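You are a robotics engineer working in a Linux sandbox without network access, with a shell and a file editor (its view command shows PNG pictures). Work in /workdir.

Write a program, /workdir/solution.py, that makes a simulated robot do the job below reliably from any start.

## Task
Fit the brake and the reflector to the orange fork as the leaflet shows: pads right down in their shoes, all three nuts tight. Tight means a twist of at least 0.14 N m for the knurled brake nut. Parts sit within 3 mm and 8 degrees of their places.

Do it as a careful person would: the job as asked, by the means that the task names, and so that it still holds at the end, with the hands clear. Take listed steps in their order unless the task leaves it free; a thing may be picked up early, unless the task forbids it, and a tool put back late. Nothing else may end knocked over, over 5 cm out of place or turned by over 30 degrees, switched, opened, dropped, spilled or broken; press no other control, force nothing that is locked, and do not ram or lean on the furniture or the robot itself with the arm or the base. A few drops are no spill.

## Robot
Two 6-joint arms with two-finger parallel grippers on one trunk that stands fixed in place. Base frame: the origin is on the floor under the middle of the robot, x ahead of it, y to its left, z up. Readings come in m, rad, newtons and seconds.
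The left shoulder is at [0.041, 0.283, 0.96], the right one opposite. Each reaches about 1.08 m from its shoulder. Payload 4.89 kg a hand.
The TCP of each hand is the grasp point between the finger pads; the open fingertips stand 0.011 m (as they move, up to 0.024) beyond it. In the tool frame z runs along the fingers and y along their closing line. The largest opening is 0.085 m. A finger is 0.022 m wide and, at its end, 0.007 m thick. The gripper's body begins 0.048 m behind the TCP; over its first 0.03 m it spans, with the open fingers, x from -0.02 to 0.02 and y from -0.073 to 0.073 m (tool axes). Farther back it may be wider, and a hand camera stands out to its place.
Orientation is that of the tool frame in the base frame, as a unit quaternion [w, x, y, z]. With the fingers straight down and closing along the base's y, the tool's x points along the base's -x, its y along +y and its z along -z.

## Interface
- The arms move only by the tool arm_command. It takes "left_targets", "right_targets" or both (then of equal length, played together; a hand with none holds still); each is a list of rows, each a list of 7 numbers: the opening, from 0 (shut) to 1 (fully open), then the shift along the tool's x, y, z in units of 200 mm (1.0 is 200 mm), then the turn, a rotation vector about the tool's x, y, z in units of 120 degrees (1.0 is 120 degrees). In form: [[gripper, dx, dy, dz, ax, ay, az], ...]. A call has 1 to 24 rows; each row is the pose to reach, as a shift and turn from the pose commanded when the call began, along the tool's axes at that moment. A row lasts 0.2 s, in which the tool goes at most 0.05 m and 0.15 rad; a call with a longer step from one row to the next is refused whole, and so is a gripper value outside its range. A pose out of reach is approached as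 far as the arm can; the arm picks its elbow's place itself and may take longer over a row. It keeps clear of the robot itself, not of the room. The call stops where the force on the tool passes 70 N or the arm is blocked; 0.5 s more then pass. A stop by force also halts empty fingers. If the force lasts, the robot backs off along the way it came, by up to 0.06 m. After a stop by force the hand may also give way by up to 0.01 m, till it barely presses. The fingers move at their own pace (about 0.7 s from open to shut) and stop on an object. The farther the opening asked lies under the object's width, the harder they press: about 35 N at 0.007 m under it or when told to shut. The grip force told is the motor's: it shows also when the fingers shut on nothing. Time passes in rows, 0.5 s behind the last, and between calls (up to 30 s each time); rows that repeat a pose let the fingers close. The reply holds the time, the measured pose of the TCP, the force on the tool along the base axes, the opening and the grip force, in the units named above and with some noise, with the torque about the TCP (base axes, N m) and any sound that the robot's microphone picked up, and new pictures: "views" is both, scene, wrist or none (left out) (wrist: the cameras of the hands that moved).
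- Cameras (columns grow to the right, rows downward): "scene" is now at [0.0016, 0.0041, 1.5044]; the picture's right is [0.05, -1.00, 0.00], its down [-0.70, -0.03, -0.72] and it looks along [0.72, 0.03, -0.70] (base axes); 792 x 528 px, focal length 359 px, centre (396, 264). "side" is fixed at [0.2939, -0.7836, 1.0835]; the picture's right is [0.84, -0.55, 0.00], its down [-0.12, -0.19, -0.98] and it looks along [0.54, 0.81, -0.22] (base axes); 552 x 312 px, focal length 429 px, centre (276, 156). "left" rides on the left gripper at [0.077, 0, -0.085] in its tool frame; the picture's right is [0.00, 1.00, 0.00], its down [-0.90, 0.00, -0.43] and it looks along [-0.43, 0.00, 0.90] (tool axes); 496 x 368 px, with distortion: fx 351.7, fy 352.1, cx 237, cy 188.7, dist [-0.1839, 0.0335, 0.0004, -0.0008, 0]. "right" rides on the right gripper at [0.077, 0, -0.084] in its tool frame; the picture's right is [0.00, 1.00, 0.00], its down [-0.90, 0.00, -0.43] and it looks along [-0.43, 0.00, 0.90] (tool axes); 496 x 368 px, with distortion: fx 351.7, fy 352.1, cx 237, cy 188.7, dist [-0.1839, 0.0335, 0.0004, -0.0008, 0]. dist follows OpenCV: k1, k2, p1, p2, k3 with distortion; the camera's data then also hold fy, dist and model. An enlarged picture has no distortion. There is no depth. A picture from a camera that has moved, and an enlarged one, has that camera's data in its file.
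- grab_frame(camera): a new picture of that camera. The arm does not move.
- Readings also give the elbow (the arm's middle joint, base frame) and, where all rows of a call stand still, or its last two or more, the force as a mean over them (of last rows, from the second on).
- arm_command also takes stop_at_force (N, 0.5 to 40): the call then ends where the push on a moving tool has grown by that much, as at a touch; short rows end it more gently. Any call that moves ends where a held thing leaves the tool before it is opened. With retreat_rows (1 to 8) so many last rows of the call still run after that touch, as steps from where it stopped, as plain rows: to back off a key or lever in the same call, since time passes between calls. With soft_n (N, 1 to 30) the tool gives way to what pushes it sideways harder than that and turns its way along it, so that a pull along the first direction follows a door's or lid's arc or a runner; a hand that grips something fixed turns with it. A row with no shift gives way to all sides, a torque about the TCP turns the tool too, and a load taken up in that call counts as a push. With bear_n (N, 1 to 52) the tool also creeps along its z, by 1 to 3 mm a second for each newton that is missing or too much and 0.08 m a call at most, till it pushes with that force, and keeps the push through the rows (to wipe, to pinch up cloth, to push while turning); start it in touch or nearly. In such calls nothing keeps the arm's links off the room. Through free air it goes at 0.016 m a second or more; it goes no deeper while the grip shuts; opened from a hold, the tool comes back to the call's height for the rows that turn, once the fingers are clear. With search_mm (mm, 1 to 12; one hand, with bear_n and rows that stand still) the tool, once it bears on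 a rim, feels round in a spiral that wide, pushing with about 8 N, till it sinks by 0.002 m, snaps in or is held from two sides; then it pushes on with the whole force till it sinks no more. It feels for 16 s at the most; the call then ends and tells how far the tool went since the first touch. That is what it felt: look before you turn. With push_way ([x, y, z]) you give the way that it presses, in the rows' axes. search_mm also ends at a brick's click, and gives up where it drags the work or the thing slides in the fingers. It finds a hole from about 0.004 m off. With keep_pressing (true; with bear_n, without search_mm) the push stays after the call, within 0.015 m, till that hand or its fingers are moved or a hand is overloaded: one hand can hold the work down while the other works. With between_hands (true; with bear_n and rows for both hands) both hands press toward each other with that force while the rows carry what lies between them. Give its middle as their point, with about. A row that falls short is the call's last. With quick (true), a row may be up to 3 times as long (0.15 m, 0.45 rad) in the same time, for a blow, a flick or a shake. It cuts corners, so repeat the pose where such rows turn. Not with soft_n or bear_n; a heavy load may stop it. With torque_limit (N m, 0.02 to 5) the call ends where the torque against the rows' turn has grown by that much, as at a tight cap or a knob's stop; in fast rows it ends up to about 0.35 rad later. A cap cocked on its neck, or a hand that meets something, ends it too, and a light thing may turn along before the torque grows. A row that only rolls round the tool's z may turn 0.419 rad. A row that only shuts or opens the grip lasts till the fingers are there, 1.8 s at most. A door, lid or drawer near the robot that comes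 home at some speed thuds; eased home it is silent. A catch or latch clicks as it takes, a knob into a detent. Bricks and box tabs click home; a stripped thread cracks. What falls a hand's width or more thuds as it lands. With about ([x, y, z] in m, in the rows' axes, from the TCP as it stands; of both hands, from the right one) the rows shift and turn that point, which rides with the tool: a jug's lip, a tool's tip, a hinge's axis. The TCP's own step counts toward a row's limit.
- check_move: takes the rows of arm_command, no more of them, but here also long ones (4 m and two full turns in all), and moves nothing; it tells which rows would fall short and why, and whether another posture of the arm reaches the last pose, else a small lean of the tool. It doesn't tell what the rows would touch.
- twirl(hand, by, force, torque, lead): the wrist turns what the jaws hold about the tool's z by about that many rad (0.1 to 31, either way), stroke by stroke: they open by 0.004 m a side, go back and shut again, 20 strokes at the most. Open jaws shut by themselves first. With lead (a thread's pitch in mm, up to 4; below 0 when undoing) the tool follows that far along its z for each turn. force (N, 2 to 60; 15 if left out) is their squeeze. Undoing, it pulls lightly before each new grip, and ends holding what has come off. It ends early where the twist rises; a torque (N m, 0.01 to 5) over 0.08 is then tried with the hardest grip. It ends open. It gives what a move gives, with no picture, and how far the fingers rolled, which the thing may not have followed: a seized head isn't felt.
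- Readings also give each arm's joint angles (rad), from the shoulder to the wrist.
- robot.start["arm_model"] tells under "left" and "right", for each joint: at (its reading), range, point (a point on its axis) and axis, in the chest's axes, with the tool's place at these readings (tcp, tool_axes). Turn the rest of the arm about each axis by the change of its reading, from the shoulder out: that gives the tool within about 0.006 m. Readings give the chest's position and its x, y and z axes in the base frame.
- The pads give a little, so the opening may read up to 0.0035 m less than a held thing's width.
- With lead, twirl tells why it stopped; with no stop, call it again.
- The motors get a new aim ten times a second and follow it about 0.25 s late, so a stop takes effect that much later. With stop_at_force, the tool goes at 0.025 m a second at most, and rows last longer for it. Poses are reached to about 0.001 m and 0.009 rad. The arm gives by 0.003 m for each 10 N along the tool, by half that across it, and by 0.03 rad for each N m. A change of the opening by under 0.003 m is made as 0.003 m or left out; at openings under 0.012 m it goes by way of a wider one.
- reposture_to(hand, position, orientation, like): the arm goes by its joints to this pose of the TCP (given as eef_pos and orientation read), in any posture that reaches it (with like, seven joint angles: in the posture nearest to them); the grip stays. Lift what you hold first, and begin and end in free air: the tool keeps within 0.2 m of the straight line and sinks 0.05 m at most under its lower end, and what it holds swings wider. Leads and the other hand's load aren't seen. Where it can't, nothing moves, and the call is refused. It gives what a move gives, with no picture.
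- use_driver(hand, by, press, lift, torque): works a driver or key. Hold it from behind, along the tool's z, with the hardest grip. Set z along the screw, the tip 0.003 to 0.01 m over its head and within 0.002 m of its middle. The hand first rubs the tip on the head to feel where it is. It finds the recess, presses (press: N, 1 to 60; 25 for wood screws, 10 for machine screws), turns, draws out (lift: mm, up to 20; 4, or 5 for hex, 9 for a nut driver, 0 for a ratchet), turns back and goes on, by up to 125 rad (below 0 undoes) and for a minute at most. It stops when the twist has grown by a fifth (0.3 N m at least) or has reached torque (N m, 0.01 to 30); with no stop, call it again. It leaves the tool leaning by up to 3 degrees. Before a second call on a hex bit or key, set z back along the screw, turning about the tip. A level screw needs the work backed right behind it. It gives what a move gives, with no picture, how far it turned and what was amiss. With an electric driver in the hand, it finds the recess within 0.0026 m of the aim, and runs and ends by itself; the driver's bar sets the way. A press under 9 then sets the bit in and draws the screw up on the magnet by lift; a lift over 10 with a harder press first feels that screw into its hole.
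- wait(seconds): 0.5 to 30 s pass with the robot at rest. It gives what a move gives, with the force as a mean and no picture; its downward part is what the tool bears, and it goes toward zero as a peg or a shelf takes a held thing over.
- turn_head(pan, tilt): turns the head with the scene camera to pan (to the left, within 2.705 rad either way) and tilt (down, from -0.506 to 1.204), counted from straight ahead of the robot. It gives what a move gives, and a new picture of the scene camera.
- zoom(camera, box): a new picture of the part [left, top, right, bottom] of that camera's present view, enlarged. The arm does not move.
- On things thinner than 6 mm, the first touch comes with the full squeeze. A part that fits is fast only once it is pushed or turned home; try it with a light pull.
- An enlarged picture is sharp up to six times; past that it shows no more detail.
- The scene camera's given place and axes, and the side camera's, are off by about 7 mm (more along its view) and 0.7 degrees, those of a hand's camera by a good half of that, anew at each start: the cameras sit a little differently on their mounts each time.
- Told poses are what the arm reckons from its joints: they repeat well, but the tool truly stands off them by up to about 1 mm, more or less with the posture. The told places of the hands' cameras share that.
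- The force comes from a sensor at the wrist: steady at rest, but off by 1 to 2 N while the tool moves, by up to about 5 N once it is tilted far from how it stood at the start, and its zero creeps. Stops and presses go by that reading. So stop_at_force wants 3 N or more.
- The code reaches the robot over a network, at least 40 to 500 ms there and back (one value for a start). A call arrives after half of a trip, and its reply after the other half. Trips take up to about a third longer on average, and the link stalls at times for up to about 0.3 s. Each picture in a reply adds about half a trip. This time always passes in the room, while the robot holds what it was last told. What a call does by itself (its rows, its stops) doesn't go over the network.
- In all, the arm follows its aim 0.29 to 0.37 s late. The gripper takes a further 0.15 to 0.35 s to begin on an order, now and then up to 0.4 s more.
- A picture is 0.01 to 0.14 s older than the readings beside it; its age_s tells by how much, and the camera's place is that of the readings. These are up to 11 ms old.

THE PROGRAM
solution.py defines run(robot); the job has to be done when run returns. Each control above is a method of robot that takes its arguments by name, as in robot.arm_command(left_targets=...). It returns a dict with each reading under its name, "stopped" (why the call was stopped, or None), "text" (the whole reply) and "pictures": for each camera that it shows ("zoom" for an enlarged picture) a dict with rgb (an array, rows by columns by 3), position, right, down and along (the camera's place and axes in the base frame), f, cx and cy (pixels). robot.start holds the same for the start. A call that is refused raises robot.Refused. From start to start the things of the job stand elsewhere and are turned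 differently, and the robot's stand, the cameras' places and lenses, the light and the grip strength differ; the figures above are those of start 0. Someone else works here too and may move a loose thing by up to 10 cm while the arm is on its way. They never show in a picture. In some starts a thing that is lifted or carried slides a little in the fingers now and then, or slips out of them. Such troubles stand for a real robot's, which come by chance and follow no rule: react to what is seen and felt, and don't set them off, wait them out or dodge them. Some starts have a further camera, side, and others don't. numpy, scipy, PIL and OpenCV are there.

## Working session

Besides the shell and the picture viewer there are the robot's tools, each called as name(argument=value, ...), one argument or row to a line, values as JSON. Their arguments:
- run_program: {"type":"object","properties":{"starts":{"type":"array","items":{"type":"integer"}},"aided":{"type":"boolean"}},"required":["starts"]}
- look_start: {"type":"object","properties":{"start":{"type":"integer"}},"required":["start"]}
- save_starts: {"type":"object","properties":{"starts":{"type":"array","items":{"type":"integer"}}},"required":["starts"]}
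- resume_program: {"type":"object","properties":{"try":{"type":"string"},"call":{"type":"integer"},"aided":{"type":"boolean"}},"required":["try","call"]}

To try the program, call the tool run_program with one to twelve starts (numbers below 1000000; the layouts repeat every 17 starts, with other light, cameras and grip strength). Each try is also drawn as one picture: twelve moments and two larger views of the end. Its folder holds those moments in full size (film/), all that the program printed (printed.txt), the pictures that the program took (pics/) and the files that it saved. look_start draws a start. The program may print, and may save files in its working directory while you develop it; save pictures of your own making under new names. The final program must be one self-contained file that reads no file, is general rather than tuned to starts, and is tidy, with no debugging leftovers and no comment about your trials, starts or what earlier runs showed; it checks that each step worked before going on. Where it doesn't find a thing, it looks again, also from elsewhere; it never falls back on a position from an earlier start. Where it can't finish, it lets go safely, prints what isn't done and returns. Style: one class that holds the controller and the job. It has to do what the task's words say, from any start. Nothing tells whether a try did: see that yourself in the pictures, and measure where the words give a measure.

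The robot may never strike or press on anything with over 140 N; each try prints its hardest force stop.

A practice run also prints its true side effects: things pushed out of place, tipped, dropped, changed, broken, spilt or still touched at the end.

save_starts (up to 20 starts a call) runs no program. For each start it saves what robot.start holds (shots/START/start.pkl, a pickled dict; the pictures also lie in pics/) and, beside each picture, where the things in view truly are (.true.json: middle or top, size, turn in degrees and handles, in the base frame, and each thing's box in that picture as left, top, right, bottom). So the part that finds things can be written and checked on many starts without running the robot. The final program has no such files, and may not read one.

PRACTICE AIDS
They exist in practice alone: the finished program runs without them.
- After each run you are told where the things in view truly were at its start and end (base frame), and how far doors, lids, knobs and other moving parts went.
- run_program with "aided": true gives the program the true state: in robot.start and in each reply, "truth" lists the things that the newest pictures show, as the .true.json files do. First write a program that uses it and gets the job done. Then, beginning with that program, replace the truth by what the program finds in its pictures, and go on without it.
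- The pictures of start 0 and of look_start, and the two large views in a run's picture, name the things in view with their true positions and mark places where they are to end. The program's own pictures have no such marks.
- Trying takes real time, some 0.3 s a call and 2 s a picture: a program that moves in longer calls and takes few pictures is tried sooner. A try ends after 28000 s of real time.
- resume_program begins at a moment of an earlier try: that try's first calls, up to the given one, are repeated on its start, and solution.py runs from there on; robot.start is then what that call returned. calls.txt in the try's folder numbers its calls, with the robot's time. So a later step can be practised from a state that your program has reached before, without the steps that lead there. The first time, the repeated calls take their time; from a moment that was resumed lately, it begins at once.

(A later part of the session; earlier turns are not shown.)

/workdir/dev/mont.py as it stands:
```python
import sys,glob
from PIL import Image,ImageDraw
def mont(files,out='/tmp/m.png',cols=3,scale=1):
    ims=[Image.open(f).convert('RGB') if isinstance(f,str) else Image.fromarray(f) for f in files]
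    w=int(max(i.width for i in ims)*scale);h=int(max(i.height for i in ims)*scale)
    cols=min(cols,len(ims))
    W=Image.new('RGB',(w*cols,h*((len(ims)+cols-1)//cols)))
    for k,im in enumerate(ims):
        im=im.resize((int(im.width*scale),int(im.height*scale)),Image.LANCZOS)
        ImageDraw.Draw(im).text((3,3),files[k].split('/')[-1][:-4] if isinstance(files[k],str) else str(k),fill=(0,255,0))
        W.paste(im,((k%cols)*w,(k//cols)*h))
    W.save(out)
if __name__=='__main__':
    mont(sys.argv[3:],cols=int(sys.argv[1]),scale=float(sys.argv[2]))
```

```bash
cd /workdir; sed -n 1,330p src/e_job.py
```

```text
    # ---- finding the kit

    def lay_out(self):
        """The fixtures of the kit's board, and its parts with the holders in which to seek them first."""
        self.board, self.fork = Record(name="board", pose=np.eye(4)), make_thing("fork", STUDS, np.eye(4))
        rests = [make_thing("rest", rest(), shift(x, -135)) for x in (-345, 235)]
        pockets = [make_thing("pocket", pocket(), shift(x, -175)) for x in (-165, -120)]
        pegs = [make_thing("peg", peg(), shift(*place)) for place in
                ((-65, -185), (-17, -185), (-65, -130), (-17, -130), (50, -160), (100, -160), (150, -160))]
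        posts = [make_seat(thing, shift(z=42), 8) for thing in rests]
        slots = [make_seat(thing, turn(z=angle), 14, 2) for thing in pockets for angle in (0, np.pi)]
        pins = [make_seat(thing, shift(z=12), 7) for thing in pegs]

        def rolled(*angles):
            return [turn(x=angle * DEG) for angle in angles]

        def rings(name, radius, height, colour, levels, stands):
            sites = [((0, 0, z), 0, 2 * radius, (z - levels[0]) / 100) for z in levels]
            return [make_part(name, ring(radius, height), colour, pose_on(stand), sites, stands, is_round=True,
                              flip=shift(z=height) @ turn(x=np.pi), lying=rolled(0, 90)[:1 + (height > 5)])
                    for stand in stands]

        self.arms = [make_part(name, brake_arm(side), "grey", None,
                               [((30, 20.2 * side, z), 0, 18, abs(z - 4) / 200) for z in (6, -4, 12, -14, -26)]
                               + [((0, 0, 9), (90 + off) * DEG, 23, abs(off) / 300) for off in (0, -15, 15, -30, 30, -40, 40)],
                               posts, [(-4, 0, 16), (4, 0, 16), (70, 0, 16)],
                               lying=rolled(55 * side, -90 * side, 180), propped=rolled(0, 28 * side))
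                     for name, side in (("clamp arm", -1), ("cradle arm", 1))]
        self.pads = [make_part("pad", pad(), "red", thing.pose,
                               [((0, 0, z), 90 * DEG, 7.9, 0) for z in (54, 57)] + [((0, -2, z), 0, 12, 0.3) for z in (54, 57)],
                               slots, sight=22 * DEG, flip=shift(z=60) @ turn(y=np.pi), propped=rolled(0),
                               lying=[turn(x=90 * DEG) @ turn(z=angle * DEG) for angle in (0, 106, 180)]) for thing in pockets]
        self.washers = rings("washer", 9, 2, "brass", (1,), pins[:2])
        self.sleeves = rings("sleeve", 7, 12, "grey", (9,), pins[2:4])
        self.nuts = rings("nut", 9, 10, "grey", (6, 8, 10), pins[4:])
        self.booster = make_part("booster", booster(), "red", shift(-385, 0, 12),
                                 [((29.9 + 51.7 * np.cos(angle), 50 * np.sin(angle), z), angle, 18.5, z / 20)
                                  for z in (3, 5.5) for angle in np.arange(-105, 106, 15) * DEG],
                                 marks=[(x, y, 5) for x in (-5, 3) for y in (-42, 42)], flip=shift(z=5) @ turn(x=np.pi))
        self.reflector = make_part("reflector", reflector(), "grey", shift(331, 0, 10),
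                                   [((x, 0, 5), 90 * DEG, 52, 0) for x in (42, 50)]
                                   + [((46, y, z), 0, 36, z / 20) for y in (-19, -15, 15, 19) for z in (4, 6)],
                                   marks=[(0, 0, 3), (19, 0, 3)], lying=rolled(0, 90, -90, 180))
        rails = ([box(x - 3, x + 3, -58, 58, 0, 12) for x in (-363, -323)]
                 + [box(x - 3, x + 3, -26, 26, 0, 10) for x in (345, 381)])
        self.fixtures = [self.fork, make_thing("jig", JIG + rails, np.eye(4)), *rests, *pockets, *pegs]
        self.parts = [*self.arms, *self.pads, *self.washers, *self.sleeves, self.booster, *self.nuts, self.reflector]

    def spot_jig(self, views, guesses):
        """The kit's rough pose from the orange fork over its blue plate, or None."""
        plate = np.array([(x, y, 6.0) for x in range(-180, 220, 22) for y in (-60, 0, 60)])
        poses, scores = hunt(views, [("orange", filling(make_shape(LEGS), 90)), ("blue", plate)], guesses, LEVEL, 20, 1)
        return poses[0] if scores[0] > 0.08 else None

    def survey(self):
        for hand in HANDS:
            self.hand = hand
            self.park()
        guesses = twist([(x, y, BENCH_HEIGHT, 0, 0, angle * DEG) for x in range(550, 1200, 25)
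                         for y in range(-450, 451, 30) for angle in range(0, 360, 12)])
        for pan in (0, 0.4, -0.4):
            self.reply = self.robot.turn_head(pan=pan, tilt=0.7)
            self.kit = self.spot_jig([make_view(self.reply["pictures"]["scene"])], guesses)
            if self.kit is not None:
                break
        else:
            raise RuntimeError("the fork is not in sight")
        views = {}
        for hand, x in (("right", 270), ("left", -320)):
            self.use(hand)
            views[hand] = self.calibrate(np.array([x, -150, 15]))
        self.find_kit()
        for arm, hand, x in zip(self.arms, ("right", "left"), (270, -320)):
            arm.last_seen = shift(x, -150)
            arm.pose = next(iter(self.spot(arm, views[hand], np.array([x, -150]), 170)), None)

    def calibrate(self, point):
        """Learn how the camera of the hand in use sits on its mount; gives the views used."""
        views = [view for aside in ((-70, -25, 0), (0, 45, 20), (70, -25, 0))
                 for view in self.inspect(point + aside, 140, 1)]
        for distance, half in ((210, 80), (250, 100)):
            views += self.inspect(point, half, 5, distance)
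            result = calibrate(views)
            if result is not None:
                self.mount[self.hand] = result[0]
                for view in views:
                    view.camera = view.told @ result[0]
                return views
        raise RuntimeError(f"the {self.hand} camera shows too little to measure by")

    def find_kit(self):
        """Measure the kit's pose with the camera of the hand in use."""
        for distance in (220, 260, 300):
            views = self.inspect(np.array([40, 0, 60]), 0.5 * distance, 3, distance)
            guesses = self.kit @ twist([(x, y, 0, 0, 0, angle * DEG) for x in range(-120, 121, 15)
                                        for y in range(-120, 121, 15) for angle in range(-30, 31, 6)])
            rough = self.spot_jig(views, guesses)
            if rough is not None:
                self.kit = fit(views, make_shape(STUDS + PLATE), rough, np.array([8, 4, 4, 0, 0, 0.02]),
                               screens=[(make_shape(LEGS, 50), rough)])[0]
                self.kit, score = fit(views, self.fork.shape, self.kit, np.array([1.5, 1.5, 1.5, 0, 0, 0.005]),
                                      screens=self.screens(self.fork))
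                if score > 0.4:
                    return
        raise RuntimeError("the fork's studs can't be made out")

    # ---- finding the parts

    def spot(self, part, views, around, span, likely=()):
        """The poses, best first, at which a part may show in these views within `span` of a point of the board."""
        steps = np.arange(-span, span + 1, np.clip(part.size / 2, 7, 16))
        places = twist([(around[0] + x, around[1] + y, 0, 0, 0, angle * DEG) for x in steps for y in steps
                        for angle in range(0, 360, 45 if part.is_round else 18)])
        places[:, 2, 3] = ground(places[:, :3, 3])
        places = self.kit @ places[places[:, 2, 3] < 10]
        known = [(thing.shape, self.kit @ thing.pose) for thing in self.things(part, *self.fixtures[1:])]
        poses = [pose for lies, jitter in ((part.lying, LEVEL), (part.lying + part.propped, np.ones(6)))
                 for pose in hunt(views, [(part.colour, part.filling)], np.vstack([places @ lie for lie in lies]),
                                  jitter, 8, 5, known)[0]]
        others = np.array([(other.pose @ other.middle)[:3, 3] for other in self.things(part, *self.fixtures)])
        screens, found = self.screens(part), []
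        for guess in [self.kit @ pose for pose in likely] + poses:
            pose, score = fit(views, part.shape, guess, np.array([2, 2, 2, 0.08, 0.05, 0.05]), guess @ part.middle, screens)
            pose = max((inv(self.kit) @ pose @ flip for flip in part.flips), key=lambda pose: pose[2, 2])
            apart = norm(others - (pose @ part.middle)[:3, 3], axis=1).min()
            if score > 0.36 and heights(part, pose).min() > -4 and apart > 5.5:
                found.append((score, pose))
        return [pose for _, pose in sorted(found, key=lambda result: -result[0])]

    def face(self, point):
        """Use the hand that can look at a point of the kit's frame from the most sides."""
        point = carry(self.kit, point[None])[0]
        self.use(max(HANDS, key=lambda hand: len(list(self.vantages(hand, point, 220))) + 2 * (hand == self.hand)))

    def confirm(self, part, pose):
        """Look closely whether a part lies at this pose, and note it if so."""
        middle = (pose @ part.middle)[:3, 3]
        pose, score = self.measure_part(part, self.inspect(middle, part.size + 18, 4, 170), pose, 2, 2, 0.06)
        sunk = heights(part, pose).min()
        part.pose = shift(z=-sunk * (sunk < 2)) @ pose if score > 0.45 else None
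        return part.pose is not None

    def search(self, part, seat):
        """Find a part: first where it was last seen, then all over the board and round it."""
        last = (part.last_seen @ part.middle)[:3, 3]
        likely = [part.last_seen, pose_on(seat, seat.drop * seat.threaded)] + [pose_on(stand) for stand in part.stands]
        places = sorted((np.array([x, y, 10]) for x in range(-450, 451, 180) for y in (-190, -50, 90)),
                        key=lambda place: norm(place - last))
        for distance, place in itertools.product((250, 210), [np.r_[last[:2], min(last[2], 40)]] + places):
            self.face(place)
            views = self.inspect(place, 130, 3, distance)
            near = [pose for pose in likely if norm((pose[:3, 3] - place)[:2]) < 100]
            if views and any(self.confirm(part, pose) for pose in self.spot(part, views, place, 130, near)[:3]):
                return
        raise LookupError(f"the {part.name} is nowhere to be seen")

    # ---- planning

    def strain(self, hand, tools, rise, sight=None):
        """What each tool pose costs in reach, lean and the slant of its sight; endless where it won't do."""
        spare = np.minimum(reach(hand, tools), reach(hand, shift(z=rise) @ tools))
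        lean = np.arccos(-tools[..., 2, 2].clip(-1, 1))
        slant = np.arccos(-(tools[..., 2, :3] @ unit(PINCH - self.eye[hand][:3, 3])).clip(-1, 1))
        cost = 0.15 * lean + 0.03 * np.maximum(0, 25 - spare)
        if sight is None:
            cost += 0.4 * slant ** 2
        else:
            cost += 1.2 * (slant - sight) ** 2 + (slant < sight / 2)
        return np.where((spare > 2) & (lean < 66 * DEG) & (slant < 80 * DEG), cost, np.inf)

    def approach(self, tool):
        """The way off a part: as near straight up as the open fingers allow."""
        return unit(UP - tool[:3, 1] * tool[2, 1])

    def best_end(self, hand, tools, costs, width, others, own):
        """The cost and the number of the cheapest of these tool poses, with its clearance counted in.

        The open fingers must clear the other things and the part's own cloud, the shut ones only the former.
        """
        best, both = (np.inf, None), np.vstack([others, own])
        for index in np.argsort(costs)[:8]:
            if costs[index] >= best[0]:
                break
            room, way = np.inf, self.approach(tools[index])
            for back, spread, cloud in ((0, 6, both), (0, 0, others), (10, 6, both), (25, 6, both), (50, 6, both)):
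                if room > 0.8:
                    room = min(room, self.clearance(hand, shift(*back * way) @ tools[index], width + spread, cloud))
            if room > 0.8:
                best = min(best, (costs[index] + 0.4 * max(0, 2.7 - room), index))
        return best

    def grasps(self, part):
        """The tool's poses in a part's frame that grip it, their widths, and their costs in hold and view."""
        offsets = np.array([(0, 4), (0, 8), (0, 14), (6, 5), (-6, 5), (4, 7), (-4, 7), (8.5, 2), (-8.5, 2)]
                           + [(0, 1), (10, 0.7), (-10, 0.7)] * int(np.ptp(part.shape.points, axis=0).min() < 9))
        swings = np.array([turn(z=flip) @ turn(y=roll * DEG) for flip in (-np.pi / 2, np.pi / 2)
                           for roll in np.arange(67.5, 293, 7.5)])
        hold = np.minimum(offsets[:, 1], 11 - abs(offsets[:, 0]))
        looseness = np.tile(np.maximum(0, 4 / hold - 0.5), len(swings))
        eye, results = self.eye[self.hand], []
        for point, heading, width, cost in part.sites:
            site = shift(*point) @ turn(z=heading)
            tips = np.array([shift(across, 0, depth - finger_tip(width)) for across, depth in offsets])
            tools = (site @ swings[:, None] @ tips).reshape(-1, 4, 4)
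            marks = carry(inv(tools), part.marks).reshape(-1, 3)
            rays = carry(inv(eye), marks)
            unseen = (abs(rays[:, :2]) > rays[:, 2:] * [0.75, 0.56]).any(1) | hidden(fingers(width).solids, marks, eye[:3, 3])
            results.append((tools, np.full(len(tools), width), cost + looseness + 0.008 * abs((inv(site) @ part.middle)[1, 3])
                            + 2 * unseen.reshape(len(tools), -1).mean(1) ** 2))
        return (np.concatenate(column) for column in zip(*results))

    def plan(self, part, start, seat, limit=np.inf):
        """The cheapest hand and grasp that take a part from a pose to a seat, or None if all cost more than the limit.

        It is gripped as if `turned` into a pose that looks the same, and set down with a `spin`.
        """
        if limit < 0.1:
            return None
        grasps, widths, looseness = self.grasps(part)
        alike = np.vstack([flip @ part.spins for flip in part.flips if (start @ flip)[2, 2] > -0.7 or len(part.flips) == 1])
        poses = start, pose_on(seat, seat.drop)
        others, best = self.obstacles(part), None
        clouds = [[others, carry(pose, part.cloud)] for pose in poses]
        if seat.threaded:
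            clouds[1][0] = carry(swung(poses[1], np.eye(4), 0, FIRST_TURN, 0.3), others).reshape(-1, 3)
        tools = start @ alike @ grasps[:, None], poses[1] @ part.spins @ grasps[:, None]
        for hand in sorted(HANDS, key=lambda hand: hand != self.hand):
            picking = self.strain(hand, self.kit @ tools[0], 40)
            placing = self.strain(hand, self.kit @ tools[1], seat.depth + 7, None if seat.base is self.board else part.sight)
            if seat.threaded:
                placing = np.max([np.roll(placing, count, 1) for count in range(round(FIRST_TURN / SPIN) + 1)], 0)
            base = looseness + 0.2 * (hand != self.hand)
            bounds = base + picking.min(1) + placing.min(1)
            for g in np.argsort(bounds):
                if bounds[g] >= limit - 0.02:
                    break
                cost, first = self.best_end(hand, tools[0][g], picking[g], widths[g], *clouds[0])
                if first is not None:
                    more, last = self.best_end(hand, tools[1][g], placing[g], widths[g], *clouds[1])
                    if base[g] + cost + more < limit:
                        limit = base[g] + cost + more
                        best = Record(cost=limit, hand=hand, seat=seat, width=widths[g],
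                                      grasp=grasps[g], turned=alike[first], spin=part.spins[last])
        return best

    def plan_strokes(self, nut, seat):
        """The hand, its grasp at mid stroke and its swing each way that turn a nut on its stud."""
        axis, cloud, best = pose_on(seat), self.obstacles(nut), Record(merit=-np.inf)
        spins = np.array([turn(z=angle) for angle in np.arange(0, 360, 5) * DEG])
        for hand, lean in itertools.product(HANDS, np.arange(-60, 61, 6) * DEG):
            side = np.copysign(11, lean)
            lowest_corner = shift(side * (abs(lean) / (45 * DEG) - 1), 0, 2.5)
            grasps = spins @ lowest_corner @ leaning(lean, 0) @ shift(side, 0, -finger_tip(NUT_WIDTH))
            free = np.array([reach(hand, self.kit @ tool) > 6 and reach(hand, shift(z=20) @ self.kit @ tool) > 2
                             and self.clearance(hand, tool, NUT_WIDTH + 6, cloud) > 1.8 for tool in axis @ grasps])
            for count in range(1, 9):
                free = free & np.roll(free, 1) & np.roll(free, -1)
                merit = count - 2 * abs(lean) - 2 * (hand != self.hand) - (lean < 0)
                if free.any() and merit > best.merit:
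                    roomy = np.argmax(np.where(free, reach(hand, self.kit @ axis @ grasps), -1))
                    best = Record(merit=merit, hand=hand, grasp=grasps[roomy], swing=5 * count * DEG)
        if best.merit == -np.inf:
            raise RuntimeError("no hand can turn the nut")
        return best

    def bare_spots(self, part):
        """Seats on the open board for a part, one for each way that it can lie and point."""
        cloud = self.obstacles(part)
        places = sorted(itertools.product((-290, -230, 200, 300), (-120, -195)),
                        key=lambda place: norm(np.subtract(place, (part.pose @ part.middle)[:2, 3])))
        for lie in part.lying:
            for heading in range(0, 360, 360 if part.is_round and lie[2, 2] > 0.5 else 45):
                poses = (shift(*place) @ turn(z=heading * DEG) @ lie for place in places)
                free = (pose for pose in poses if self.part_clearance(part, pose, cloud) > 14)
                yield from (make_seat(self.board, pose, 0) for pose in itertools.islice(free, 1))

    def route(self, part, seat):
        """The first move on a part's cheapest way to its seat, which may lead over stands and spots for new grips."""
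        stands = [stand for stand in part.stands
                  if not any(is_caught(other, stand) for other in self.things(part, *self.fixtures))]
        stops = [Record(seat=stop, pose=pose_on(stop), cost=np.inf) for stop in (*stands, *self.bare_spots(part))]
        here, goal = Record(pose=part.pose, cost=0.0, first=None), Record(seat=seat, cost=np.inf)
        while here is not None and here.cost < goal.cost:
            stops = [stop for stop in stops if stop is not here]
            for stop in (goal, *stops):
                spent = here.cost + REGRIP_COST * (stop is not goal)
                plan = self.plan(part, here.pose, stop.seat, min(stop.cost, goal.cost - 0.5 * (stop is not goal)) - spent)
                if plan is not None:
                    stop.cost, stop.first = spent + plan.cost, here.first or plan
            here = min(stops, key=lambda stop: stop.cost, default=None)
        if goal.cost == np.inf:
            self.lose(part, self.kit @ part.pose, "can't be gripped where it lies")
        return goal.first

    # ---- measuring

    def lose(self, part, pose, why="is not where it should be"):
        """Note that a part has to be sought anew, beginning at this pose."""
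        part.last_seen, part.pose = inv(self.kit) @ pose, None
        if part is self.load:
            self.load = None
        raise RuntimeError(f"the {part.name} {why}")

    def measure_part(self, part, views, guess, place, height, tilt):
        """The pose in the kit's frame of a part near a guess, and how well it shows there."""
        guess, slack = self.kit @ guess, np.array([place, place, height, tilt, tilt, 0.03 * place])
        pose, score = fit(views, part.shape, guess, slack, shift(*(guess @ part.middle)[:3, 3]), self.screens(part))
        return inv(self.kit) @ pose, score

    def measure_load(self):
        """See how the part lies in the fingers. One view tells little along its line of sight, so that stays."""
        part, tool, (across, _, along) = self.load, self.tool(self.hand), PINCH - self.eye[self.hand][:3, 3]
        guess, pinch, screens = tool @ self.grip, tool @ shift(*PINCH) @ turn(y=np.arctan2(across, along)), self.screens()
        view = self.look((guess @ part.middle)[:3, 3], part.size + 12)
        pose, score = fit([view], part.shape, guess, np.array([0.8, 0.5, 0.3, 0.01, 0.015, 0.03]), pinch, screens)
        if score < 0.7:
            slid, better = fit([view], part.shape, guess, np.array([4, 0.7, 0.5, 0.02, 0.15, 0.1]), pinch, screens)
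            pose = slid if better > max(0.45, score + 0.13) else pose
        self.grip = inv(tool) @ pose

    def measure_base(self, base, views, point):
        """See where the fork, a stand or a fitted part is near a point."""
        if base is self.board:
            return
        is_part = any(base is part for part in self.parts)
        pose, score = fit(views, base.shape, self.kit @ base.pose,
                          np.array([1.5, 1.5, 0.8, 0, 0, 0.04 if is_part else 0.001]), shift(*point), self.screens(base))
        if score < 0.35:
            raise RuntimeError(f"the {base.name} can't be made out")
```

```bash
cd /workdir; sed -n 330,640p src/e_job.py
```

```text
            raise RuntimeError(f"the {base.name} can't be made out")
        if is_part:
            base.pose = inv(self.kit) @ pose
        else:
            self.kit = pose @ inv(base.pose)

    def place_of(self, seat, height=0.0):
        return self.kit @ pose_on(seat, height)

    def height_over(self, seat):
        return (self.tool(self.hand) @ self.grip - self.place_of(seat))[2, 3]

    def check_seat(self, part, seat):
        """See how far down its way to a seat a part has come that was just let go."""
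        point = (self.place_of(seat) @ part.middle)[:3, 3]
        self.opening[self.hand] = 70
        views = self.look_twice(self.aim[self.hand], point, part.size + 22)
        part.pose = pose_on(seat)
        self.measure_base(seat.base, views, point)
        part.pose, least = None, 0.42
        for height in np.arange(0, seat.depth / 2 + 6, 4):
            pose, score = self.measure_part(part, views, pose_on(seat, height), 1, 2, 0.02)
            if score > least:
                part.pose, least = pose, score + 0.05
            if least > 0.65:
                break
        if part.pose is None:
            self.lose(part, self.place_of(seat))

    # ---- handling

    def come_to(self, part, plan):
        """Bring the open hand over a part, and see where it lies now."""
        self.use(plan.hand)
        middle = (part.pose @ part.middle)[:3, 3]
        views = self.inspect(middle, part.size + 14, 2, 170)
        tool = self.kit @ part.pose @ plan.turned @ plan.grasp
        self.opening[self.hand] = 70
        self.travel(shift(*45 * self.approach(tool)) @ tool, land=False)
        views.append(self.look(carry(self.kit, middle[None])[0], part.size + 10))
        pose, score = self.measure_part(part, views, part.pose, 2, 1, 0.01 if part.is_round else 0.05)
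        if score < 0.38:
            self.lose(part, self.kit @ part.pose)
        part.pose = self.measure_part(part, views[-1:], pose, 0.6, 0.1, 0.002)[0] @ plan.turned

    def take(self, part, plan, seat):
        """Grip a part; a flat one on the board is taken with the fingertips down on the wood."""
        self.come_to(part, plan)
        tool, sink = self.kit @ part.pose @ plan.grasp, 2 * (heights(part, part.pose).max() < 7)
        way = self.approach(tool)
        self.set_opening(plan.width + 6)
        self.settle(shift(*20 * way) @ tool, inv(plan.grasp), 0, 0.7)
        goal = shift(*-(20 + sink) * way) @ self.aim[self.hand]
        if self.move(goal, 2.5, stop_at_force=5) and norm((self.tool(self.hand) - goal)[:3, 3]) > 2 + sink:
            raise RuntimeError(f"the fingers met something beside the {part.name}")
        self.set_opening(0)
        self.load, self.width, self.origin = part, plan.width, make_seat(self.board, part.pose, 0)
        self.grip = twist(untwist(inv(self.tool(self.hand)) @ tool) * [1, 0, 1, 0, 1, 0]) @ inv(plan.grasp)
        for stand in (seat, *part.stands):
            if is_caught(part, stand):
                self.origin = make_seat(stand.base, stand.pose @ turn(z=offset(part, stand)[5]), stand.depth, stand.drop)

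    def line_up(self, seat, spin, aside):
        """Bring the held part right over a seat, by what the camera shows of both."""
        part, point = self.load, self.place_of(seat, seat.depth - 8)[:3, 3]
        views = self.look_twice(self.place_of(seat, seat.depth + 12) @ spin @ inv(self.grip), point, 30 + part.size / 2)
        self.measure_load()
        self.measure_base(seat.base, views, point)
        home = pose_on(seat, seat.drop) @ spin @ inv(self.grip)
        if seat is not self.origin and self.clearance(self.hand, home, self.width, self.obstacles()) < -3:
            raise RuntimeError(f"the {part.name} has slid too far in the fingers")
        hover = shift(*aside) @ self.place_of(seat, seat.depth + 5) @ spin @ inv(self.grip)
        self.travel(shift(z=6) @ hover)
        self.settle(hover, self.grip, part.size / 2, 0.35 + part.size / 500)

    def slide(self, seat, height, step, **options):
        """Move the held part along its way to a seat, to this height over it."""
        way = (self.kit @ seat.base.pose)[:3, 2] * (height - self.height_over(seat))
        return self.move(shift(*way) @ self.aim[self.hand], step, **options)

    def bear_down(self, idle, force):
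        """Press down in short steps, giving way to the side; says whether the part slid on."""
        caught = self.tool(self.hand)[2, 3]
        for _ in range(14):
            push = self.force() - idle
            if push[2] > force:
                break
            if push[2] < 2 and self.tool(self.hand)[2, 3] < caught - 2.5:
                return True
            step = np.clip(0.15 * (force - push[2]), 0.6, 1.4)
            self.move(shift(*(0.12 * push[:2]).clip(-0.6, 0.6), -step) @ self.aim[self.hand])
        return False

    def insert(self, seat, push):
        """Lower the held part onto a seat; says whether it has gone so far that it may be let go."""
        idle = self.force()
        for _ in range(6):
            if not self.slide(seat, seat.drop if seat.drop and not seat.threaded else -5, 0.8, stop_at_force=4):
                break
            if self.height_over(seat) < seat.drop + 1.5 and not push:
                break
            if not self.bear_down(idle, max(push, 7)):
                break
        if seat.threaded:
            return self.catch_thread(seat, idle)
        return self.height_over(seat) < max(seat.drop + 3, seat.depth / 2)

    def catch_thread(self, seat, idle):
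        """Turn the nut that rests on its stud; says whether it then holds against a light pull."""
        self.follow(swung(self.place_of(seat), self.aim[self.hand], 0, -FIRST_TURN))
        for _ in range(7):
            self.move(shift(z=1.5) @ self.aim[self.hand])
            if (self.force() - idle)[2] < -3.5:
                return True
        return False

    def place(self, seat, spin):
        """Bring the held part onto a seat, feeling round a little at need; says whether it got there."""
        for count, aside in enumerate(((0, 0), (0, 0), (0.9, 0), (-0.9, 0), (0, 0.9), (0, -0.9))):
            if count:
                self.slide(seat, seat.depth + 10, 5)
            self.line_up(seat, spin, aside)
            if self.insert(seat, seat.push):
                return True
        return False

    def swing(self, turning, end, opening, **options):
        """Set the opening, then swing the hand round a nut's axis to this angle from mid stroke."""
        tool, aim = turning.axis @ turning.grasp, self.aim[self.hand]
        start = untwist(inv(turning.axis) @ aim @ inv(turning.grasp))[5]
        poses = [aim] * int(opening != self.opening[self.hand]) + list(swung(turning.axis, tool, start, end)[1:])
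        self.play([(pose, opening) for pose in poses], **options)

    def stroke(self, turning):
        """Go back open, grip and turn clockwise; a side pull from the nut shows where its axis truly is."""
        self.swing(turning, turning.swing, NUT_WIDTH + 6)
        self.take_bearings(0.7)
        idle = self.force()
        self.swing(turning, -turning.swing, 0, torque_limit=0.45)
        turning.axis = shift(*(0.04 * (self.force() - idle)[:2]).clip(-0.3, 0.3)) @ turning.axis

    def twist_held(self, turning):
        """The most twist that the nut takes as the fingers turn on it, less the sensor's own reading."""
        angles, twists = np.linspace(20, -20, 13) * DEG, []
        for opening in (NUT_WIDTH + 6, 0):
            self.swing(turning, angles[0], NUT_WIDTH + 6)
            for angle in angles:
                self.swing(turning, angle, opening)
                lever = (self.tool(self.hand) - turning.axis)[:3, 3] / 1000
                twists.append(self.reply[f"{self.hand}_torque"][2] + np.cross(lever, self.force())[2])
        idle, gripping = np.reshape(twists, (2, -1))
        return np.convolve(gripping - np.polyval(np.polyfit(angles, idle, 1), angles), np.ones(3) / 3, "valid").max()

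    def reach_nut(self, nut, seat):
        """Bring the open fingers round a nut on its stud; gives the plan for turning it."""
        plan = self.plan_strokes(nut, seat)
        self.use(plan.hand)
        views = self.inspect(nut.pose[:3, 3], 35, 3, 170)
        self.measure_base(seat.base, views, (self.kit @ nut.pose)[:3, 3])
        pose, score = self.measure_part(nut, views, nut.pose, 1, 2, 0)
        if score < 0.42:
            self.lose(nut, self.kit @ nut.pose)
        nut.pose = pose
        plan.axis = self.kit @ shift(*pose[:2, 3], pose_on(seat)[2, 3])
        self.opening[self.hand] = NUT_WIDTH + 8
        self.travel(shift(z=20) @ plan.axis @ plan.grasp)
        if self.move(plan.axis @ plan.grasp, 2.5, stop_at_force=5):
            raise RuntimeError("the fingers met something beside the nut")
        return plan

    def screw(self, nut, seat):
        """Run a nut down its thread and tighten it with the hardest grip; says whether it is down and fast."""
        turning = self.reach_nut(nut, seat)
        for turns in (offset(nut, seat)[2] / PITCH + 0.7, 1.2, 1.2):
            if nut.twist < SURELY_TIGHT:
                for _ in range(max(2, round(turns * np.pi / turning.swing))):
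                    self.stroke(turning)
                nut.twist = max(nut.twist, self.twist_held(turning))
        self.draw_off(NUT_WIDTH)
        self.check_seat(nut, seat)
        return nut.twist > 0.7 * TIGHT and offset(nut, seat)[2] < 2.5

    def draw_off(self, width):
        """Open the fingers from a thing of this width and take them away."""
        self.set_opening(width + 6)
        self.move(shift(*35 * self.approach(self.aim[self.hand])) @ self.aim[self.hand], 12)

    def let_go(self, seat):
        """Open the fingers from the held part, and see how it has come to lie on this seat."""
        part, self.load = self.load, None
        part.pose = inv(self.kit) @ self.tool(self.hand) @ self.grip
        self.draw_off(self.width)
        self.check_seat(part, seat)

    def carry_on(self, part, seat):
        """Carry a part to its seat, or to where it can be gripped better for that."""
        plan, part.nudges = self.route(part, seat), 0
        self.take(part, plan, seat)
        self.slide(self.origin, self.origin.depth + 15, 5)
        if not self.place(plan.seat, plan.spin):
            raise RuntimeError(f"the {part.name} won't go into its place")
        self.let_go(plan.seat)

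    def nudge(self, part, seat):
        """Grip a part that is on its way down to its seat, turn it true and press it home."""
        part.nudges += 1
        plan = self.plan(part, part.pose, seat)
        if plan is not None:
            self.take(part, plan, seat)
            askew = 0 if part.is_round else offset(part, seat)[5]
            self.follow(swung(self.place_of(seat), self.aim[self.hand], 0, -askew, 0.02))
            self.insert(seat, seat.push * (1 + part.nudges))
            self.let_go(seat)

    def recover(self):
        """After a mishap, back off, measure the kit anew, and put back what is still held."""
        self.take_bearings(0)
        if self.load is None:
            self.draw_off(min(self.gap(self.hand), 79))
        else:
            self.move(shift(z=50) @ self.aim[self.hand], 5, stop_at_force=15)
        self.find_kit()
        if self.load is not None:
            self.place(self.origin, np.eye(4))
            self.let_go(self.origin)

    def advance(self, part, seat):
        """Take the next step in fitting a part; says whether it is fitted."""
        if part.pose is None:
            self.search(part, seat)
        if is_on(part, seat):
            return not seat.threaded or self.screw(part, seat)
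        if is_caught(part, seat) and part.nudges < 2 and not seat.threaded:
            self.nudge(part, seat)
        else:
            self.carry_on(part, seat)
        return False

    def put_on(self, part, seat):
        """Fit a part, going on after each mishap."""
        trouble, part.fitted, part.nudges = None, False, 0
        for _ in range(18):
            try:
                if trouble is not None:
                    self.recover()
                trouble = None
                part.fitted = self.advance(part, seat)
                if part.fitted:
                    return
            except (RuntimeError, self.robot.Refused) as error:
                trouble = error
        raise RuntimeError(trouble or f"the {part.name} won't go right down")

    # ---- the job

    def steps(self):
        """The leaflet's parts in order, each with its seat. An arm is set true again once it has its pad."""
        def on_studs(parts, z, **more):
            return [(part, make_seat(self.fork, stud @ shift(z=z), 43 - z, **more)) for part, stud in zip(parts, (FAR, NEAR))]

        arms = on_studs(self.arms, 0, play=2.2, slew=1.5 * DEG)
        pads = [(part, make_seat(arm, shift(30, 23.4 * side, -33) @ turn(z=(side < 0) * np.pi), 49, push=10, play=2.2))
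                for part, arm, side in zip(self.pads, self.arms, (-1, 1))]
        return [*arms, pads[0], arms[0], pads[1], arms[1],
                *on_studs(self.washers, 16, drop=9, play=4), *on_studs(self.sleeves, 18, drop=2),
                (self.booster, make_seat(self.fork, shift(z=96), 13)),
                *on_studs(self.nuts, 35, drop=5, play=9, threaded=True),
                (self.reflector, make_seat(self.fork, CROWN, 13, play=2.5, slew=5 * DEG)),
                (self.nuts[2], make_seat(self.fork, CROWN @ shift(z=3), 10, drop=5, play=9, threaded=True))]

    def lay_down(self):
        """Lower what is still held till it touches, and open the fingers."""
        if self.load is not None:
            self.move(shift(z=-400) @ self.aim[self.hand], 4, stop_at_force=4)
            self.load = None
            self.draw_off(self.width)

    def give_up(self, why):
        """Let go safely, take the hands away and say what isn't done."""
        for action in [self.recover] * (self.load is not None) + [self.lay_down, self.park]:
            with contextlib.suppress(RuntimeError, self.robot.Refused):
                action()
        print(f"Stopped: {why}. Not fitted:", ", ".join(part.name for part in self.parts if not part.fitted))

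    def work(self):
        """Do the leaflet's steps in order, then take the hands away."""
        steps = self.steps()
        try:
            self.survey()
            for done, (part, seat) in enumerate(steps, 1):
                self.put_on(part, seat)
                if not any(later.base is part for _, later in steps[done:]):
                    part.pose = pose_on(seat)
            self.park()
        except (RuntimeError, LookupError, self.robot.Refused) as trouble:
            self.give_up(trouble)
        for nut in self.nuts:
            if nut.fitted and nut.twist < TIGHT:
                print(f"A nut may not be tight: the fingers slipped on it at {nut.twist:.3f} N m.")


def run(robot):
    BrakeFitter(robot).work()
```

```bash
cd /workdir; cat dev/harness.py dev/full.py; cat dev/dropcheck.py; cat dev/plancheck.py; cat dev/tr.sh dev/lg.sh; ls runs | tail -30
```

```text
# ================= dev harness
import pickle,time,os,traceback,inspect as _ins
np.set_printoptions(precision=2,suppress=True,linewidth=170)
import builtins
def print(*a):
    with open('log.txt','a') as f: builtins.print(*a,file=f)
    if str(a[0]).startswith(('Stopped','RESULT')): builtins.print(*a)
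_S=Record(n=0,calls=0,job=None,t0=time.time(),truth=[])
def _draw(view,items,screens=(),up=1.):
    im=(255*(view.rgb/255.)**.75).astype('u1')
    for m,T,col in items:
        k=visible(view,m,T,screens);uv=project(view,carry(T,m.points[k]))
        for u,v in uv: cv2.circle(im,(int(u*16),int(v*16)),12,col,-1,cv2.LINE_AA,4)
    return im
_fit=fit
def _things(r):
    T=r.get('truth')
    return [] if not T else T['things'] if isinstance(T,dict) else T
def _err(shape,T):
    j=_S.job;p=[p for p in j.parts if p.shape is shape]
    if not p or j.kit is None: return ''
    p=p[0];c=carry(T,((shape.points.min(0)+shape.points.max(0))/2)[None])[0]
    L=[t for t in _S.truth if p.name.split()[0] in t['name'] and not(p.name=='booster' and 'sleeve' in t['name']) and not(p.name=='reflector' and 'nut' in t['name'])]
    if not L: return ''
    t=min(L,key=lambda t:norm(1000*np.array(t['centre'])-c));e=(c-1000*np.array(t['centre']))@j.kit[:3,:3]
    yw='' if p.is_round else f" dyaw {(np.degrees(np.arctan2(T[1,0],T[0,0]))-t['yaw']+180)%360-180:.0f}"
    return f"err {np.round(e,1)}{yw} tilt {np.degrees(np.arccos(T[2,2].clip(-1,1))):.0f}/{t.get('tilt')}"
def fit(views,shape,guess,slack,about=None,screens=()):
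    T,q=_fit(views,shape,guess,slack,about,screens);_S.n+=1
    f=_ins.currentframe().f_back;who=f.f_code.co_name
    while who.startswith('<') or who=='measure_part': f=f.f_back;who=f.f_code.co_name
    ab=guess if about is None else about;d=untwist(inv(ab)@T@inv(guess)@ab)*[1,1,1,57.3,57.3,57.3]
    print(f'  fit{_S.n:03d} {who} q={q:.2f}',np.round(d,1),_err(shape,T))
    if views: cv2.imwrite(f'f{_S.n:03d}_{who}.jpg',_draw(views[0],[(shape,T,(0,255,0))],screens)[...,::-1],[1,88])
    if q<.5 and who!='spot': pickle.dump(([Record(**{**v.__dict__,'edges':None,'image':None}) for v in views],shape,guess,slack,about,screens),open(f'f{_S.n:03d}.pkl','wb'))
    return T,q
class _Robot:
    def __init__(s,r): s._r=r;s.start=r.start;s.Refused=r.Refused
    def __getattr__(s,k):
        def f(**a):
            r=getattr(s._r,k)(**a);_S.calls+=1
            if _things(r): _S.truth=_things(r)
            if r.get('stopped'): print(f'  STOP call {_S.calls}:',r['stopped'][:110])
            if 'sound' in r or 'hear' in r.get('text','').lower(): print(f'  SOUND call {_S.calls}:',r.get('sound'))
            return r
        return f
def _trace(name):
    g=getattr(BrakeFitter,name,None)
    if g is None: return
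    def f(s,*a,**k):
        t=time.time()
        try: r=g(s,*a,**k)
        except (RuntimeError,LookupError) as e:
            if not hasattr(e,'told'): e.told=1;print(f'{_S.calls} t={s.reply["time_s"]:.0f} TROUBLE in {name}: {e}'+('' if type(e) in(RuntimeError,LookupError) else traceback.format_exc()))
            raise
        arg=' '.join(x.name for x in a if hasattr(x,'name'))
        if name in('plan','route'):
            txt='none' if r.cost==np.inf else f'cost {r.cost:.2f} {r.hand} w{r.width} seat {r.seat.base.name} '
            if r.cost<np.inf:
                txt+=f'g{np.round(carry(r.grasp,PINCH[None])[0])} '
                for T in (s.kit@(a[1] if name=='plan' else a[0].pose)@r.turned@r.grasp,s.kit@pose_on(r.seat)@r.spin@r.grasp):
                    txt+=f'[lean {np.degrees(np.arccos(-T[2,2].clip(-1,1))):.0f} az {np.degrees(np.arctan2(T[1,2],T[0,2])):.0f} camz {T[2,0]:.1f} spare {reach(r.hand,T):.0f}]'
        elif name=='plan_strokes': T=s.kit@a[1].base.pose@a[1].pose@r.grasp;txt=f'{r.hand} swing {r.swing/DEG:.0f} lean {np.degrees(np.arccos(-T[2,2].clip(-1,1))):.0f} az {np.degrees(np.arctan2(T[1,2],T[0,2])):.0f} camz {T[2,0]:.1f} spare {reach(r.hand,T):.0f}'
        else: txt='' if r is None else f'{len(r)} found' if isinstance(r,list) else str(r)[:60]
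        if name in('put_on','survey'): save(s)
        if name=='check_seat': txt=f'off {np.round(offset(a[0],a[1])*[1,1,1,57.3,57.3,57.3],1)}'
        h=s.hand;print(f'{_S.calls} t={s.reply["time_s"]:.0f} {name} {arg}: {txt}'+('' if name in('plan','route') else f' gap {s.gap(h):.1f} F {s.force()}')+(f' h {s.height_over(a[0]):.1f}' if name in('slide','insert') else '')+f' ({time.time()-t:.0f}s)')
        return r
    setattr(BrakeFitter,name,f)
for _n in 'survey calibrate find_kit spot route take line_up slide bear_down insert check_seat put_on screw search confirm nudge recover plan_strokes catch_thread twist_held'.split(): _trace(_n)
_KEEP='aim opening lens eye mount hand kit grip width'.split()
def save(j):
    d={k:getattr(j,k,None) for k in _KEEP};parts=[(p.pose,p.fitted,p.last_seen,p is j.load) for p in j.parts]
    pickle.dump((d,parts,_S.calls,_S.n),open(f'state{_S.calls}.pkl','wb'));print('SAVED',_S.calls)
def begin(robot,state=None):
    r=_Robot(robot)
    if state is None: _S.job=BrakeFitter(r);return _S.job
    j=BrakeFitter.__new__(BrakeFitter);d,parts,_S.calls,_S.n=pickle.load(open('/workdir/runs/'+state,'rb'));j.__dict__.update(d);j.robot=r;j.reply=robot.start
    j.lay_out();j.load=None;_S.job=j
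    for p,(p.pose,p.fitted,p.last_seen,held) in zip(j.parts,parts):
        if held: j.load=p
    return j
def show(j,tag=''):
    h=j.hand;print(tag,_S.calls,'tcp',(inv(j.kit)@j.tool(h))[:3,3],'F',j.force(),'T',np.round(j.reply[h+'_torque'],3).tolist(),'gap',round(j.gap(h),1),j.reply[h+'_grasp_force'])
def snap(j,name,point=None,half=None):
    v=j.look(None if point is None else carry(j.kit,np.array([point],float))[0],half);cv2.imwrite(name+'.jpg',_draw(v,[])[...,::-1]);return v
def tru(j):
    r=j.robot.grab_frame(camera=j.hand)
    for t in r['truth']['things'] if isinstance(r['truth'],dict) else r['truth']:
        if 'nut' in t['name'] and t['centre'][2]>.8: print('   truth',t['centre'],t['yaw'],t['tilt'])
def yaw(j,point):
    r=j.robot.grab_frame(camera=j.hand);T=r['truth']['things'] if isinstance(r['truth'],dict) else r['truth']
    T=[t for t in T if 'nut' in t['name'] and norm(1000*np.array(t['centre'][:2])-point[:2])<10]
    return (T[0]['yaw'],T[0]['centre']) if T else None
def tz(j,axis): return j.reply[f"{j.hand}_torque"][2] + np.cross((j.tool(j.hand) - axis)[:3, 3] / 1000, j.force())[2]
def ang(j,axis,tool): return untwist(inv(axis) @ j.tool(j.hand) @ inv(tool) @ axis)[5]
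def verdict(j):
    if 'truth' not in j.robot.start: return
    seen={}
    for x in (20,135):
        j.inspect(np.array([x,0,80]),60,1,260)
        for cam in (j.hand,'scene'):
            r=j.robot.grab_frame(camera=cam)
            for t in r['truth']['things'] if isinstance(r['truth'],dict) else r['truth']: seen[t['name'],tuple(t['centre'])]=t
    jig=[t for t in seen.values() if t['name']=='fork jig']
    K=shift(*1000*np.array(jig[0]['centre'][:2]),739)@turn(z=jig[0]['yaw']*DEG)@shift(-2.5) if jig else j.kit
    for t in sorted(seen.values(),key=lambda t:t['name']):
        print('TRUE',t['name'],np.round(carry(inv(K),1000*np.array([t['centre']]))[0]),(t['yaw']-(jig[0]['yaw'] if jig else -90)+180)%360-180,t.get('tilt'))
    j.park()
def run(robot):
    j=begin(robot)
    try: j.work()
    except Exception: print('Stopped CRASH',traceback.format_exc()[-600:])
    print('RESULT',sum(p.fitted for p in j.parts),round(time.time()-_S.t0),round(time.process_time()))
    if j.load is None: verdict(j)
from plancheck import *
def one(a):
    n,k,seed=a;rng=np.random.default_rng(seed*1000+k*17+n);j=make(n);st=j.steps()
    for part,seat in st[:k]: part.pose=pose_on(seat)
    part,seat=st[k];home=part.pose[:2,3].copy();li=seed%len(part.lying)
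    while 1:
        xy=home+(pose_on(seat)[:2,3]-home)*rng.uniform(0,.4)+rng.normal(size=2)*25
        P=shift(*xy)@turn(z=rng.uniform(0,6.3))@part.lying[li]
        if j.part_clearance(part,P,j.obstacles(part))>3 and abs(heights(part,P).min())<1: break
    part.pose=P;L=[];t=time.time();ok=solve(j,part,seat,L.append)
    head=f'{"ok  " if ok else "FAIL"} L{n} k{k} s{seed} {part.name} lie{li} at {np.round(xy)} hd {np.degrees(np.arctan2(*(P@inv(part.lying[li]))[1::-1,0])):.0f} steps {len(L)} {time.time()-t:.0f}s'
    return head+' | '+' > '.join(' '.join(l[14:].split()[:4]) for l in L)
if __name__=='__main__':
    from multiprocessing import Pool
    ev=lambda s:list(map(int,s.split(',')))
    for r in Pool(2).imap(one,list(itertools.product(ev(sys.argv[1]),ev(sys.argv[2]),range(int(sys.argv[3]))))): print(r,flush=True)
from off import *
def kit_of(n):
    b=[t for t in truth(n) if t['name']=='brake booster'][0]['centre']
    return shift(1000*b[0],1000*b[1]-344,739)@turn(z=-np.pi/2)
def txt(s,part,r,start):
    if r.cost==np.inf: return 'NONE'
    t=f'{r.cost:.2f} {r.hand[0]} w{r.width} {r.seat.base.name} '
    for T in (s.kit@start@r.turned@r.grasp,s.kit@pose_on(r.seat)@r.spin@r.grasp):
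        t+=f'[l{np.degrees(np.arccos(-T[2,2].clip(-1,1))):.0f} az{np.degrees(np.arctan2(T[1,2],T[0,2])):.0f} c{T[2,0]:.1f} sp{reach(r.hand,T):.0f}]'
    return t+str(np.round(carry(r.grasp,PINCH[None])[0]))
def make(n):
    j=BrakeFitter(R0(n));j.kit=kit_of(n);j.hand='left'
    for a,side in zip(j.arms,(-1,1)):
        t=[t for t in truth(n) if t['name'].startswith(a.name[:5])][0];c=(a.shape.points.min(0)+a.shape.points.max(0))/2
        a.pose=inv(j.kit)@shift(*1000*np.array(t['centre']))@turn(z=t['yaw']*DEG)@turn(y=8*DEG*(t['tilt']>40))@turn(x=side*t['tilt']*DEG)@shift(*-c)
        if t['tilt']>40: a.pose=shift(z=max(0,-heights(a,a.pose).min()))@a.pose
    return j
def solve(j,part,seat,out):
    for _ in range(6):
        t=time.time()
        try: r=j.route(part,seat)
        except RuntimeError: out(f'  {part.name:11s} NO GRIP {time.time()-t:.0f}s');return False
        out(f'  {part.name:11s} '+txt(j,part,r,part.pose)+f' {time.time()-t:.0f}s');part.pose=pose_on(r.seat);j.hand=r.hand
        if r.seat is seat: return True
def one(n):
    j=make(n);L=[f'START {n} {j.kit[:3,3]}']
    for part,seat in j.steps():
        if is_on(part,seat): continue
        solve(j,part,seat,L.append);part.pose=pose_on(seat)
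        if seat.threaded:
            t=time.time();r=j.plan_strokes(part,seat);T=j.kit@part.pose@r.grasp;j.hand=r.hand
            L.append(f'     strokes {r.hand} swing {r.swing/DEG:.0f} lean {np.degrees(np.arccos(-T[2,2].clip(-1,1))):.0f} az {np.degrees(np.arctan2(T[1,2],T[0,2])):.0f} camz {T[2,0]:.1f} spare {reach(r.hand,T):.0f} {time.time()-t:.0f}s')
    return '\n'.join(L)
if __name__=='__main__':
    from multiprocessing import Pool
    for r in Pool(os.cpu_count()).imap(one,list(map(int,sys.argv[1:])) or range(17)): print(r,flush=True)
#!/bin/bash
# tr.sh RUN start... : first troubles and steps
r=$1;shift
for s in "$@"; do echo "== $s"; grep -E "TROUBLE|twist_held|SOUND" /workdir/runs/${r}_start$s/log.txt | sed 's/ gap.*//; s/ t=[0-9]* TROUBLE in//; s/no grip takes.*/no grip/; s/ is not where.*/ lost/' | awk '{k=$0; sub(/^[0-9]+ /,"",k); if(k!=l) printf "%s | ", $0; l=k}' | cut -c1-600; echo; done
#!/bin/bash
# lg.sh RUN start fromcall tocall : log excerpt
awk -v a=$3 -v b=$4 '/^[0-9]+ t=/{c=$1} c>=a && c<=b' /workdir/runs/$1_start$2/log.txt | grep -v "^SAVED" | sed 's/  */ /g; s/ t=[0-9]*//; s/ ([0-9]*s)$//; s/\[ /[/g; s/STOP call \([0-9]*\): stopped in row \([0-9]*\) ([a-z]* hand): the \([a-z]*\).*/STOP \1 r\2 \3/; s/-0\. /0 /g; s/ 0\. / 0 /g' | cut -c1-170
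023_start11
023_start7
024_start0
024_start1
024_start10
024_start11
024_start12
024_start16
024_start2
024_start3
024_start4
024_start5
024_start6
024_start7
025_start107
025_start125
025_start143
025_start17
025_start179
025_start197
025_start215
025_start33
025_start35
025_start53
025_start71
025_start89
026_start17
026_start179
026_start197
026_start53
```

```bash
cd /workdir; cat dev/off.py; ls dev; nproc; free -g; ls runs/025* | head -30
```

```text
# offline helpers
import sys,os,pickle,json,time; sys.path.insert(0,'/workdir/dev')
import job; from job import *
from mont import mont
np.set_printoptions(precision=2,suppress=True,linewidth=170)
def old(run,hand):
    S=[p for p in pickle.load(open(f'/workdir/runs/{run}/shots.pkl','rb')) if p['hand']==hand and 'dist' not in p]
    x=np.load(f'/workdir/runs/{run}/cal_{hand}.npy')*[1000,1000,1000,1,1,1];out=[]
    for p in S:
        v=make_view(p,twist(x));v.tag=p['tag'];out.append(v)
    return out
def truth(start): return json.load(open(f'/workdir/shots/{start}/pics/000_scene.true.json'))['things']
def draw(view,items,up=1.5,crop=25,screens=()):
    im=cv2.resize((255*(view.rgb/255.)**.75).astype('u1'),None,fx=up,fy=up,interpolation=cv2.INTER_CUBIC);U=[np.zeros((0,2))]
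    for n,(m,T) in enumerate(items):
        k=visible(view,m,T,screens);uv=(project(view,carry(T,m.points[k]))+.5)*up-.5;U.append(uv)
        for u,v in uv: cv2.circle(im,(int(u*16),int(v*16)),12,[(0,255,0),(0,255,255),(255,0,255)][n%3],-1,cv2.LINE_AA,4)
    U=np.vstack(U)
    if crop and len(U):
        a=np.maximum(U.min(0)-crop,0).astype(int);b=np.maximum(U.max(0)+crop,1).astype(int);im=im[a[1]:b[1],a[0]:b[0]]
    return im
def euler(T): return Rotation.from_matrix(T[:3,:3]).as_euler('ZYX',degrees=True)
from PIL import Image
def pic(f,mount=np.eye(4)):
    d=json.load(open(f[:-4]+'.json'));d['rgb']=np.array(Image.open(f).convert('RGB'));return make_view(d,mount)
import glob,re
class R0:
    def __init__(s,n): s.start=pickle.load(open(f'/workdir/shots/{n%17}/start.pkl','rb'))
def states(run,n): return sorted(int(re.search(r'state(\d+)',f)[1]) for f in glob.glob(f'/workdir/runs/{run}_start{n}/state*.pkl'))
def load(run,n,c=None):
    j=BrakeFitter(R0(n));c=c or states(run,n)[0];d,parts,_,_=pickle.load(open(f'/workdir/runs/{run}_start{n}/state{c}.pkl','rb'));j.__dict__.update(d)
    for p,(p.pose,p.fitted,p.last_seen,held) in zip(j.parts,parts): pass
    return j
def zooms(run,n,c0,c1):
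    return [f for f in sorted(glob.glob(f'/workdir/runs/{run}_start{n}/pics/*_zoom.png')) if c0<=int(os.path.basename(f).split('_')[0])<=c1]
__pycache__
ba.py
dropcheck.py
edge.py
full.py
go.py
harness.py
heights.py
job.py
kin.py
lg.sh
lib.py
make.sh
meas.py
mont.py
off.py
plancheck.py
shapes1.py
shapes2.py
shapes3.py
sitecheck.py
slides.py
spotcheck.py
t1.py
tr.sh
x1.py
x2.py
x3.py
x4.py
x5.py
x6.py
y1.py
y2.py
y3.py
y4.py
y5.py
y6.py
2
               total        used        free      shared  buff/cache   available
Mem:               3           0           3           0           0           3
Swap:              0           0           0
runs/025_start107:
calls.txt
f001_find_kit.jpg
f002_find_kit.jpg
f003_spot.jpg
f004_spot.jpg
f005_spot.jpg
f006_spot.jpg
f007_spot.jpg
f008_spot.jpg
f009_spot.jpg
f010_spot.jpg
f011_spot.jpg
f012_spot.jpg
f013_spot.jpg
f014_spot.jpg
f015_spot.jpg
f016_spot.jpg
f017_spot.jpg
f018_spot.jpg
f019_spot.jpg
f020_spot.jpg
f021_spot.jpg
f022_spot.jpg
f023_confirm.jpg
f024.pkl
f024_come_to.jpg
f025_find_kit.jpg
f026_find_kit.jpg
f027_spot.jpg
```

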